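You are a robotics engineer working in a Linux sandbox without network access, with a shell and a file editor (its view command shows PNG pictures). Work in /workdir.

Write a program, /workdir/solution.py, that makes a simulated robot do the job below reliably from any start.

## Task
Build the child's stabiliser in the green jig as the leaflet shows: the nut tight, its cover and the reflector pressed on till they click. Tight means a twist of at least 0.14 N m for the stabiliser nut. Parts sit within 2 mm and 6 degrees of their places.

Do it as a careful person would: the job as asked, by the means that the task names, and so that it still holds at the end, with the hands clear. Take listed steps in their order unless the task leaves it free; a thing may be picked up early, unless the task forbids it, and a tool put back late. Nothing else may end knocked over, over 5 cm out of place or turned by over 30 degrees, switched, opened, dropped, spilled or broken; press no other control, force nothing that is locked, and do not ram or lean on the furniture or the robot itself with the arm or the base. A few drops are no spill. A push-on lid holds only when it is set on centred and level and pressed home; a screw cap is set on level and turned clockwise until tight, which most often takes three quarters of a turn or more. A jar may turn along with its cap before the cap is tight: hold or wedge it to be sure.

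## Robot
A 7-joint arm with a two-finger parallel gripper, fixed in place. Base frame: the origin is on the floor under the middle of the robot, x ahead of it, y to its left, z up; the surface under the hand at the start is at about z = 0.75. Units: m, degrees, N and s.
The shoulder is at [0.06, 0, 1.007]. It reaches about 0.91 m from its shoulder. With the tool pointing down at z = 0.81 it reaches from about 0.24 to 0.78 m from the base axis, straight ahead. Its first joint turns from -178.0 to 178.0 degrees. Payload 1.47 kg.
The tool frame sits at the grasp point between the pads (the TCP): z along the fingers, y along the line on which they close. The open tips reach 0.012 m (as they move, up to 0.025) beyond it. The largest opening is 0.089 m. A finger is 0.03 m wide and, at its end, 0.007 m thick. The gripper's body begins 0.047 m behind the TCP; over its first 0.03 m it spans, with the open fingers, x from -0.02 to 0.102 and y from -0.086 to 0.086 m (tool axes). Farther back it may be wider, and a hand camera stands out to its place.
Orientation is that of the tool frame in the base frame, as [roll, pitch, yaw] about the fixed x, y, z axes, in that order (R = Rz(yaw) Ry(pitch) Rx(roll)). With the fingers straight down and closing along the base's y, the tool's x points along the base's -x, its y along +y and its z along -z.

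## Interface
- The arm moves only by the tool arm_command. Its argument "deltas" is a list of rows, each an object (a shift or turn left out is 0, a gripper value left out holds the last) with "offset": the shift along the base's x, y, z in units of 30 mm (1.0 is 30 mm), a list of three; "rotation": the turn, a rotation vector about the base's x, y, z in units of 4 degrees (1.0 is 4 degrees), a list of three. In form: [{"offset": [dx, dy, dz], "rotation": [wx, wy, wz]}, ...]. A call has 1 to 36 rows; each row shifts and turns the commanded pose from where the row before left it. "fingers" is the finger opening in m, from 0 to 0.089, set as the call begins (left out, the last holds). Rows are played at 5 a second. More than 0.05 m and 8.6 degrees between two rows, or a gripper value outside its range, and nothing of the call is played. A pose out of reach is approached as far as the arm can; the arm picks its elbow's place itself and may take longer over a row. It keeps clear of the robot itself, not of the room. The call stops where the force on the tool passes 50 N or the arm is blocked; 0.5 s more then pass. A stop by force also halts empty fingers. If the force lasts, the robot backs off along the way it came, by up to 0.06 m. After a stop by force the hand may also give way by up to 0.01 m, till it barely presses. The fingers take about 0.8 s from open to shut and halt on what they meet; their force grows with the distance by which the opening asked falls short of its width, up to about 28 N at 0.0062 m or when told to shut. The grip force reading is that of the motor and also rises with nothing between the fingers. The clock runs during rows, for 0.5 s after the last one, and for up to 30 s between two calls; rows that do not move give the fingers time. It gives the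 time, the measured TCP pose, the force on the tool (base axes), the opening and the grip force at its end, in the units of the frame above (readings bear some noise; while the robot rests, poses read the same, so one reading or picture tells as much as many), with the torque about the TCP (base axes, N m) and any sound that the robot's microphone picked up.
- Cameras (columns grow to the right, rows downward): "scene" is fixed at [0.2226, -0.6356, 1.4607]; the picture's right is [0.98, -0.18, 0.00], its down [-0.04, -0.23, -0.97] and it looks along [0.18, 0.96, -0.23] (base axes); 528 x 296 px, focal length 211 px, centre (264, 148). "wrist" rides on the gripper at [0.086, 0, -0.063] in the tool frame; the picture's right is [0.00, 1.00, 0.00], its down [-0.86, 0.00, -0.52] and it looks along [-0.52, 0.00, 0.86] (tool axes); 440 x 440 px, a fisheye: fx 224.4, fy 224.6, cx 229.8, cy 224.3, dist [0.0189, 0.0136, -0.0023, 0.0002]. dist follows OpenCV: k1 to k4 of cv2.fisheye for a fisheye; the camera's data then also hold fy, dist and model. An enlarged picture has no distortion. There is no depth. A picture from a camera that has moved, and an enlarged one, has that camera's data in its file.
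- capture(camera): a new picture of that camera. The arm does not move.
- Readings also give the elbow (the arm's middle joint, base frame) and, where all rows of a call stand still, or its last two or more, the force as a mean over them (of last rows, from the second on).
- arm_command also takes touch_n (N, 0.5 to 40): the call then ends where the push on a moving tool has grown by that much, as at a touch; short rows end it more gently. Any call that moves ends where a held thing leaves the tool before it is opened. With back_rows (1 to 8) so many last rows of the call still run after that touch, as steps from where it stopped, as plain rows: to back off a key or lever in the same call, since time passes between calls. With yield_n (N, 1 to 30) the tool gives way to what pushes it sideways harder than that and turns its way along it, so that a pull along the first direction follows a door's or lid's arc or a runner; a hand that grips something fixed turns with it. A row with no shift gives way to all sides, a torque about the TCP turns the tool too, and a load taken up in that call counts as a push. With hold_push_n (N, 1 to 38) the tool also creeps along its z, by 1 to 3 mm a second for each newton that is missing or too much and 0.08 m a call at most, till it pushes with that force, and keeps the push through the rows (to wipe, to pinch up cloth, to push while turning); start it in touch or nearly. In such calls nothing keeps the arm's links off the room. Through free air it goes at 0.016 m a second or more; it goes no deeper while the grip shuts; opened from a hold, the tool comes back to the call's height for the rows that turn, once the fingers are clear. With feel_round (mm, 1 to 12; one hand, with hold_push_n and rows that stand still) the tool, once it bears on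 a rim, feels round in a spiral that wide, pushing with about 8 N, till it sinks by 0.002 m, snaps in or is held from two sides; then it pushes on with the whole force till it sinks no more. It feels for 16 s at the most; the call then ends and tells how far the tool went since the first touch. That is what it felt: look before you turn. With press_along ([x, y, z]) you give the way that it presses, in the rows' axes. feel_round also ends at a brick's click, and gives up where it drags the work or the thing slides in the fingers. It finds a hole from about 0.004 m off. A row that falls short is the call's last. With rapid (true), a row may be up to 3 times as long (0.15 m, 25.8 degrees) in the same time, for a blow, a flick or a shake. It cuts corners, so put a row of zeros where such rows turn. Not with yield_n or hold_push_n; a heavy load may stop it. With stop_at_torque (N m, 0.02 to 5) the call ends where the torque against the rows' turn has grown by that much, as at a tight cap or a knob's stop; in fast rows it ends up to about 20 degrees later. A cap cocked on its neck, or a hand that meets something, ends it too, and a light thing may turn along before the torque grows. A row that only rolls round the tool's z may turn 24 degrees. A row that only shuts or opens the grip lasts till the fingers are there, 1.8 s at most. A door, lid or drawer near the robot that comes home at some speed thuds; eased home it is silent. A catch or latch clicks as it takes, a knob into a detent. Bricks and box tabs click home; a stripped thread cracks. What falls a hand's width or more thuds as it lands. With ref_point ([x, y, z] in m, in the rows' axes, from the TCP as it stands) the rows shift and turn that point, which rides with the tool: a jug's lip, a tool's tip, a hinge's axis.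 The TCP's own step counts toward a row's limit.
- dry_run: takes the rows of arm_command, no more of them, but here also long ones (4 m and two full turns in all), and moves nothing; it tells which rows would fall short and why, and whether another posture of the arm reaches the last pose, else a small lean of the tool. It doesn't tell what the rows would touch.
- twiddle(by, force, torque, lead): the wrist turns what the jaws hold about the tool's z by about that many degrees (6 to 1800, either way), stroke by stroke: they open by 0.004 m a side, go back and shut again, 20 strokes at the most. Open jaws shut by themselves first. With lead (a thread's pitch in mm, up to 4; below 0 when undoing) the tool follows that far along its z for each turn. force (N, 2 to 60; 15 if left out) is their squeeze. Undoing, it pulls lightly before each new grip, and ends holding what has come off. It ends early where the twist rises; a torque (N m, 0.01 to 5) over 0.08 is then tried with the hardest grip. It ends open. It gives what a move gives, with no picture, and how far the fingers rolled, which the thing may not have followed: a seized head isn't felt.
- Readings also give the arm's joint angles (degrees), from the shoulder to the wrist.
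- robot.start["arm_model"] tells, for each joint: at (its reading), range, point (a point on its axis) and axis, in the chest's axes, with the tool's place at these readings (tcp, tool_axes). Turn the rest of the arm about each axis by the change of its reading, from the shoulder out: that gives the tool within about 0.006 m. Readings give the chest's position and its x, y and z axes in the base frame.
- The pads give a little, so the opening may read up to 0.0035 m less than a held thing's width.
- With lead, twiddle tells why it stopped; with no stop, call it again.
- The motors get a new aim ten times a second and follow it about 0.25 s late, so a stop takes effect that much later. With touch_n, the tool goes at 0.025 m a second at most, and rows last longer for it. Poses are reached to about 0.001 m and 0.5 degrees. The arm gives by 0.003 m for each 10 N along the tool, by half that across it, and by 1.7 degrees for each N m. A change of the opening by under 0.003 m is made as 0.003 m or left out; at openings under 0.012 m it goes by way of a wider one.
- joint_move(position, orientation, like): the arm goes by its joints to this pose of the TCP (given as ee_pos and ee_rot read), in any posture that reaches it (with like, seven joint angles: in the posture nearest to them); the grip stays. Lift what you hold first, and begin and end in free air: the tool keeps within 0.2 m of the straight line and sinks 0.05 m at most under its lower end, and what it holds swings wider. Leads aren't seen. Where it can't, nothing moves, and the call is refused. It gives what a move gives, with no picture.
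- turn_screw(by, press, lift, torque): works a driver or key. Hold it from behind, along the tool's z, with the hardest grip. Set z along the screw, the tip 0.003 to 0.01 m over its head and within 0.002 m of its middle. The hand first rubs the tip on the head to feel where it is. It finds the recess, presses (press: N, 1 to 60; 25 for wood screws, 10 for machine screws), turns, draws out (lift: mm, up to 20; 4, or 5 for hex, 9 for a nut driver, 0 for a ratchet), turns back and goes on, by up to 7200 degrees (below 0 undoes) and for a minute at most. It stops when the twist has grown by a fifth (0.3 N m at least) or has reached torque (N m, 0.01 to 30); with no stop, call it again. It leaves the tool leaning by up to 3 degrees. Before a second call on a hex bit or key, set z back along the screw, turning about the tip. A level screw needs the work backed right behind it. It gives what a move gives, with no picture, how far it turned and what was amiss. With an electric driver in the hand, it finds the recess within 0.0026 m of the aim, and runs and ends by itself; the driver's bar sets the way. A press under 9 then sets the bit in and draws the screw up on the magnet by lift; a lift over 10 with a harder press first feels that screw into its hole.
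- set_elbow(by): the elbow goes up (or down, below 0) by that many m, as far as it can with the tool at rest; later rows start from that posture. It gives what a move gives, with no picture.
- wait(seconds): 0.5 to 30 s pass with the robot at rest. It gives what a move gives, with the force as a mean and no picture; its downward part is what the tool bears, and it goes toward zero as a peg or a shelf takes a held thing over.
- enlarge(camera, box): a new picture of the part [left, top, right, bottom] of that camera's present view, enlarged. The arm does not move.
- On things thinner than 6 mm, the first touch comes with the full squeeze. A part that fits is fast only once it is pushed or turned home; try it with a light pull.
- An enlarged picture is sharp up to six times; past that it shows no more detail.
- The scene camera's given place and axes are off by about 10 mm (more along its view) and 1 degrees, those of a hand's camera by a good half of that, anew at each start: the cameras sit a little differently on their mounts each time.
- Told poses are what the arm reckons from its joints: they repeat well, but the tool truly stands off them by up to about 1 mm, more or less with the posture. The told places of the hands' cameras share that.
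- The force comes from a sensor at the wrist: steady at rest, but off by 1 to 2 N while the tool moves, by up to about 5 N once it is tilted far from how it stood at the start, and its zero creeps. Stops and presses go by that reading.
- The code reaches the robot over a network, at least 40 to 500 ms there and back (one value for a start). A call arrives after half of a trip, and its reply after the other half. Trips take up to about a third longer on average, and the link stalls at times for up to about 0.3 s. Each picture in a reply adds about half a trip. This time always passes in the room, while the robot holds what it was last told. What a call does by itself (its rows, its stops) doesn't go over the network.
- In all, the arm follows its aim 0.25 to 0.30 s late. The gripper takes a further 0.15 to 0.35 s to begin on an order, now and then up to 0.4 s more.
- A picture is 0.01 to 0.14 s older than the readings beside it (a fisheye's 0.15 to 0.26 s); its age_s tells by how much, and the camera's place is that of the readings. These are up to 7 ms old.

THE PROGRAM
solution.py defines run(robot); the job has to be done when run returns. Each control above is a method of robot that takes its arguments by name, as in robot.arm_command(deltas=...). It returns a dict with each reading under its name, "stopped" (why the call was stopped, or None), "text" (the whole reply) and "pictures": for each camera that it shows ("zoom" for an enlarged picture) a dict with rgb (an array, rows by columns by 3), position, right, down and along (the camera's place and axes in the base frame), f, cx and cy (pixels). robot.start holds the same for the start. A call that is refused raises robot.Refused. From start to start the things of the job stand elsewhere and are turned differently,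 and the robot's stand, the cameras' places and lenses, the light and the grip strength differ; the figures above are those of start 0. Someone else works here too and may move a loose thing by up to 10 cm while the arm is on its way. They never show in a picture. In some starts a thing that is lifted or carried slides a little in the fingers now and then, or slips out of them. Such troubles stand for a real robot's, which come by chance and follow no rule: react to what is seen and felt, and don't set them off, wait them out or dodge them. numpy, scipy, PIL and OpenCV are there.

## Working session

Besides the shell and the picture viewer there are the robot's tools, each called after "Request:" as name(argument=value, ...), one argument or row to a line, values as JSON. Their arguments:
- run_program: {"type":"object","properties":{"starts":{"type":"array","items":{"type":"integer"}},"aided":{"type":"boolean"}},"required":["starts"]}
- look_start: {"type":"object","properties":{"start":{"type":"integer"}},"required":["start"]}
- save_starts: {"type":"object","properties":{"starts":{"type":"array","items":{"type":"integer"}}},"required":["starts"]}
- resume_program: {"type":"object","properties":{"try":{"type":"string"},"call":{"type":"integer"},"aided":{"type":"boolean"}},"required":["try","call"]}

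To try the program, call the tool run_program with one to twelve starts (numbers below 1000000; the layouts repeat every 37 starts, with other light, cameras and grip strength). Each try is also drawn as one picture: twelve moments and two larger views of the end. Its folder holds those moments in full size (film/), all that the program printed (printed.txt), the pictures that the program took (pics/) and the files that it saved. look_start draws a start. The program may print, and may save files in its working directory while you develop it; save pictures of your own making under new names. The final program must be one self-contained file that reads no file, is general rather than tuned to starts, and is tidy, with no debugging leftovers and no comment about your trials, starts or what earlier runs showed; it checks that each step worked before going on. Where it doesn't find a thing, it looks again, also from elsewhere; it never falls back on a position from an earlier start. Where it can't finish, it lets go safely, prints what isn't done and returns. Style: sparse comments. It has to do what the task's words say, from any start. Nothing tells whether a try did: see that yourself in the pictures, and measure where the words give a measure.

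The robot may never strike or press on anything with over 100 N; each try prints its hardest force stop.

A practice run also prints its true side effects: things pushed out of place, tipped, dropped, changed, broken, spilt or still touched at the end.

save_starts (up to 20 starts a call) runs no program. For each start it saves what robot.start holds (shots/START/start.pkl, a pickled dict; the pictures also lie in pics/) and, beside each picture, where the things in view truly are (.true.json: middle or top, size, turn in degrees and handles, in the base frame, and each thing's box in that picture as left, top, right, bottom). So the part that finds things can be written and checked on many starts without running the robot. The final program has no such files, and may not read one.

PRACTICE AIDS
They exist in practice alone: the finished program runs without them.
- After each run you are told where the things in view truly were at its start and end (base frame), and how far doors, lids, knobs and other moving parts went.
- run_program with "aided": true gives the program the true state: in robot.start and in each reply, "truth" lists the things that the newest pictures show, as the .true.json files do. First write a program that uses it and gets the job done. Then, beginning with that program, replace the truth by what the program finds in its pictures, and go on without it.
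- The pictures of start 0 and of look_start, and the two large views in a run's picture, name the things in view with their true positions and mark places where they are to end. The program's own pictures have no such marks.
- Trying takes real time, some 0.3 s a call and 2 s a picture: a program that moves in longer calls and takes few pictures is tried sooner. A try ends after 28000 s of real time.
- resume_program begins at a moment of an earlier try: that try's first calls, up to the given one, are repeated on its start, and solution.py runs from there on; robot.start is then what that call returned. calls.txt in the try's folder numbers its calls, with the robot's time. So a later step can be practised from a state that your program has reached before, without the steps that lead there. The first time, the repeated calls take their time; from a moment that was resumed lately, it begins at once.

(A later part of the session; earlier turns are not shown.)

View /workdir/runs/082_start173/film.png

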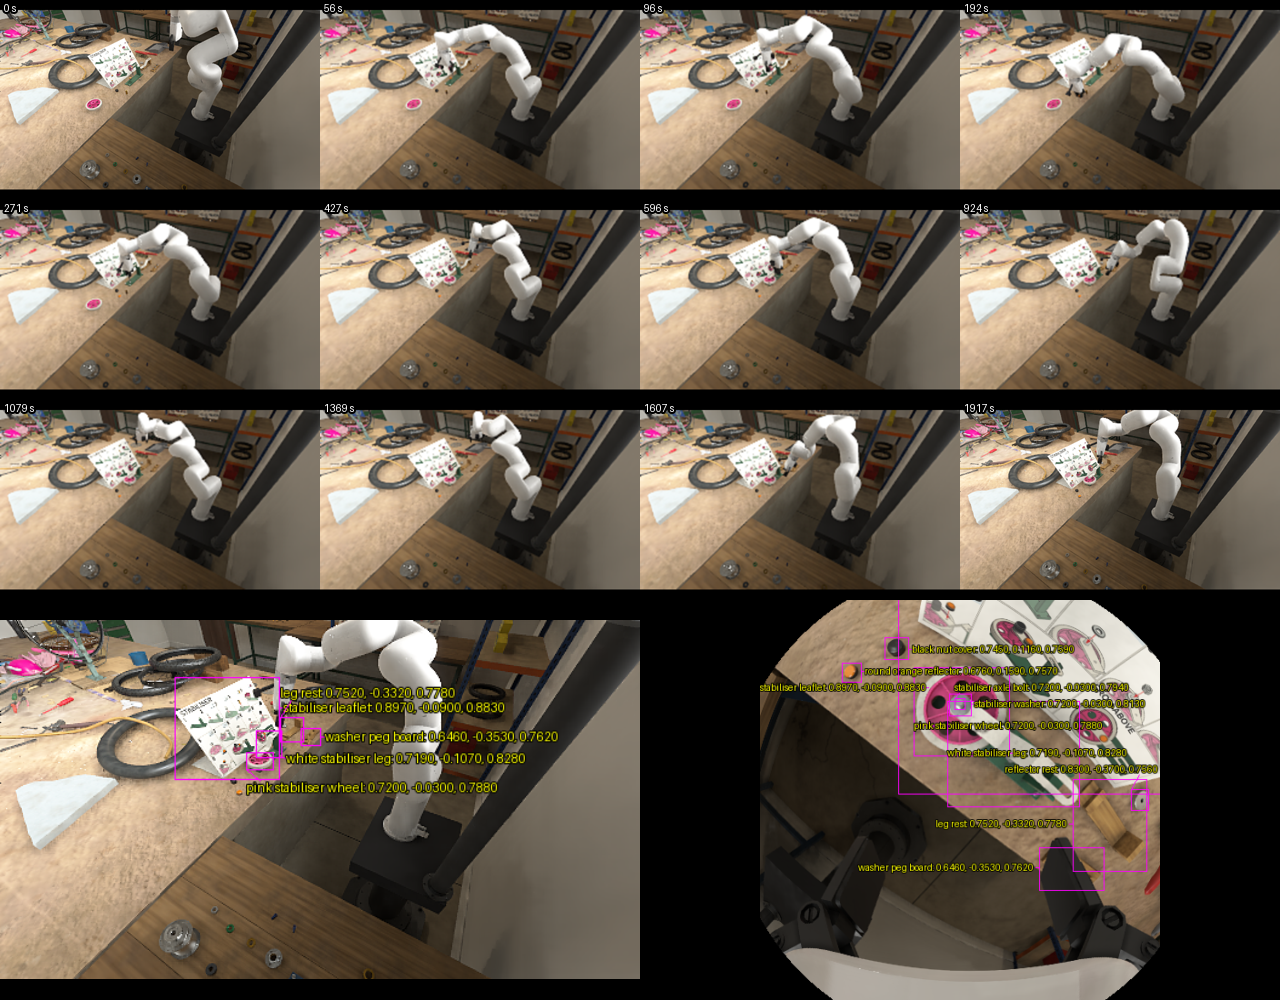

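View /workdir/runs/082_start183/film.png

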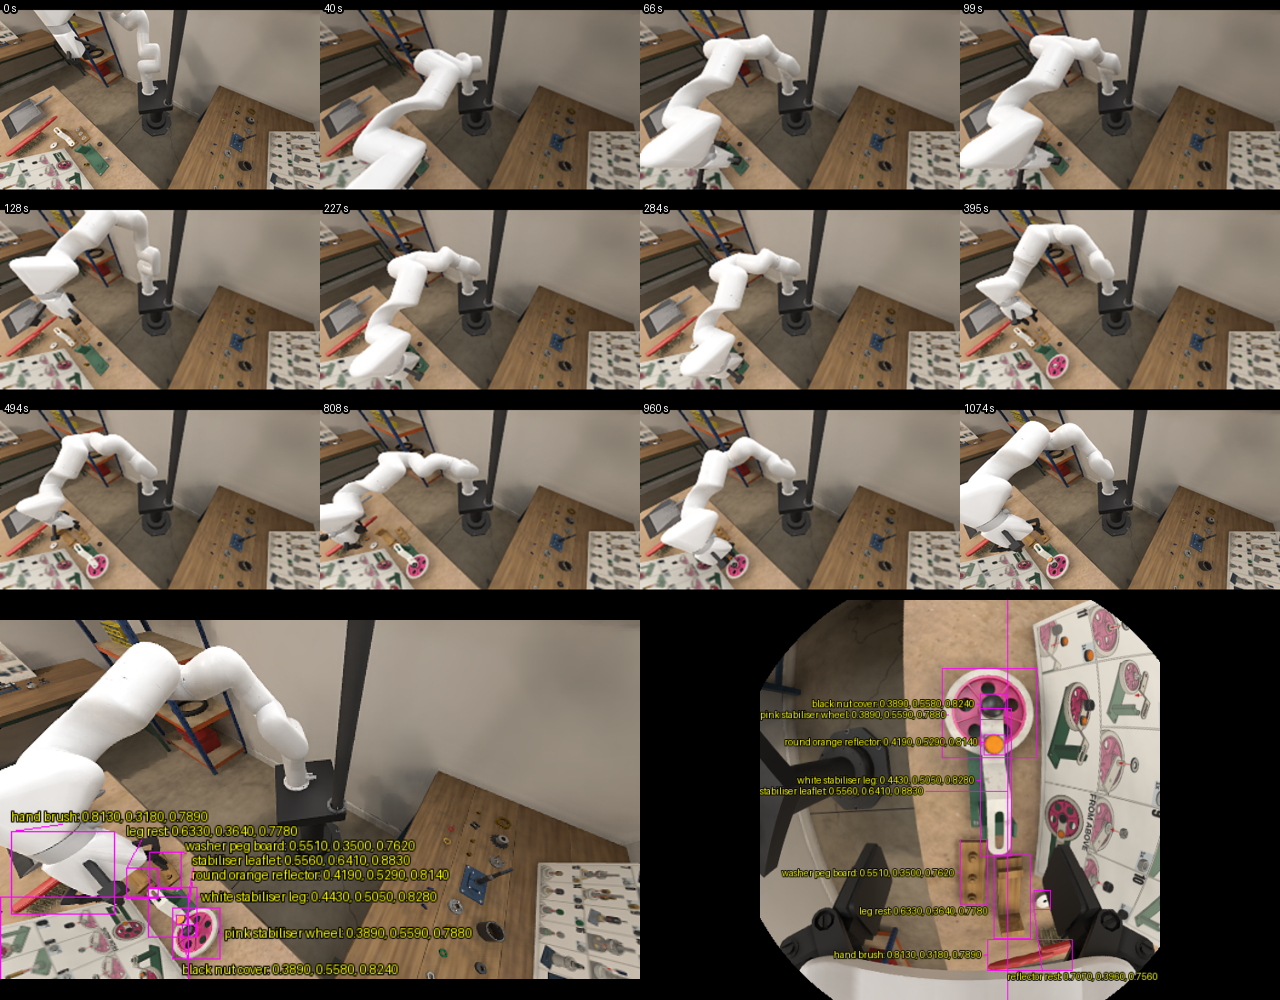

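```bash
cd /workdir && ls runs/082_start176; for n in 173 176 178; do echo == $n; grep -v "s arm_command$\|s enlarge$\|s wait$" runs/082_start$n/calls.txt | cut -c1-140 | tr '\n' ';'; echo; done; python3 - <<'Q'
import glob,cv2,numpy as np
ims=[]
for n in range(172,184):
    f=sorted(glob.glob(f'/workdir/runs/082_start{n}/pics/*_zoom.png'))[-1]
    im=cv2.resize(cv2.imread(f),(330,330),interpolation=cv2.INTER_AREA); cv2.putText(im,str(n),(6,26),0,0.9,(0,255,255),2); ims.append(im)
cv2.imwrite('/workdir/pics/ends_082.png',np.vstack([np.hstack(ims[k:k+4]) for k in (0,4,8)]))
Q
ls -l pics/ends_082.png
```

```text
calls.txt
film
film.png
pics
printed.txt
solution.py
== 173
2 4.5 s joint_move;4 5.8 s capture;5 8.5 s joint_move;7 9.8 s capture;26 44.7 s joint_move;29 51.3 s set_elbow;32 54.5 s set_elbow;35 60.6 s set_elbow;38 63.6 s set_elbow;41 68.8 s joint_move;44 75.4 s set_elbow;47 78.7 s set_elbow;50 84.7 s set_elbow;53 87.6 s set_elbow;66 113.2 s capture;260 554.4 s joint_move;323 732.0 s joint_move;335 793.0 s joint_move;392 1055.1 s joint_move;
== 176
2 5.2 s joint_move;4 6.7 s capture;5 9.7 s joint_move;7 11.2 s capture;26 49.4 s joint_move;29 56.6 s set_elbow;32 60.0 s set_elbow;35 66.5 s set_elbow;38 69.6 s set_elbow;41 76.0 s joint_move;44 82.9 s set_elbow;47 86.1 s set_elbow;50 93.9 s joint_move;53 100.9 s set_elbow;56 104.4 s set_elbow;69 131.0 s capture;282 707.8 s twiddle;290 787.3 s twiddle;
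== 178
2 4.3 s joint_move;4 5.6 s capture;5 8.2 s joint_move;7 9.4 s capture;26 45.0 s joint_move;29 51.5 s set_elbow;32 54.5 s set_elbow;35 60.5 s set_elbow;38 64.0 s set_elbow;41 69.2 s joint_move;44 75.3 s set_elbow;47 78.3 s set_elbow;50 85.2 s set_elbow;53 88.0 s set_elbow;66 114.4 s capture;339 810.0 s twiddle;347 896.2 s twiddle;
-rw-r--r-- 1 agent agent 2158327 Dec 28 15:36 pics/ends_082.png
```

View /workdir/pics/ends_082.png

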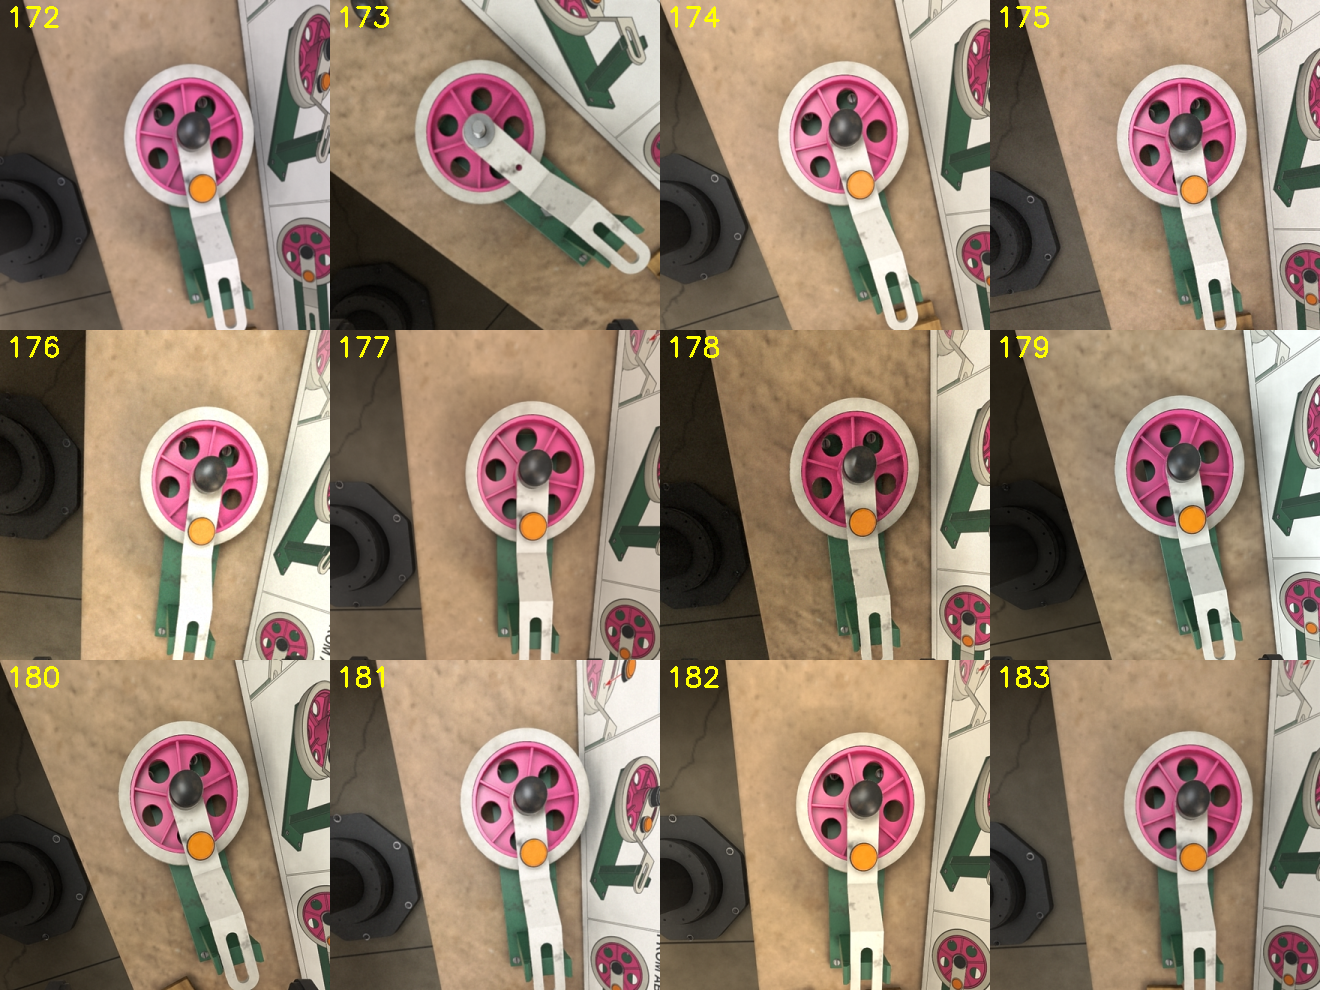

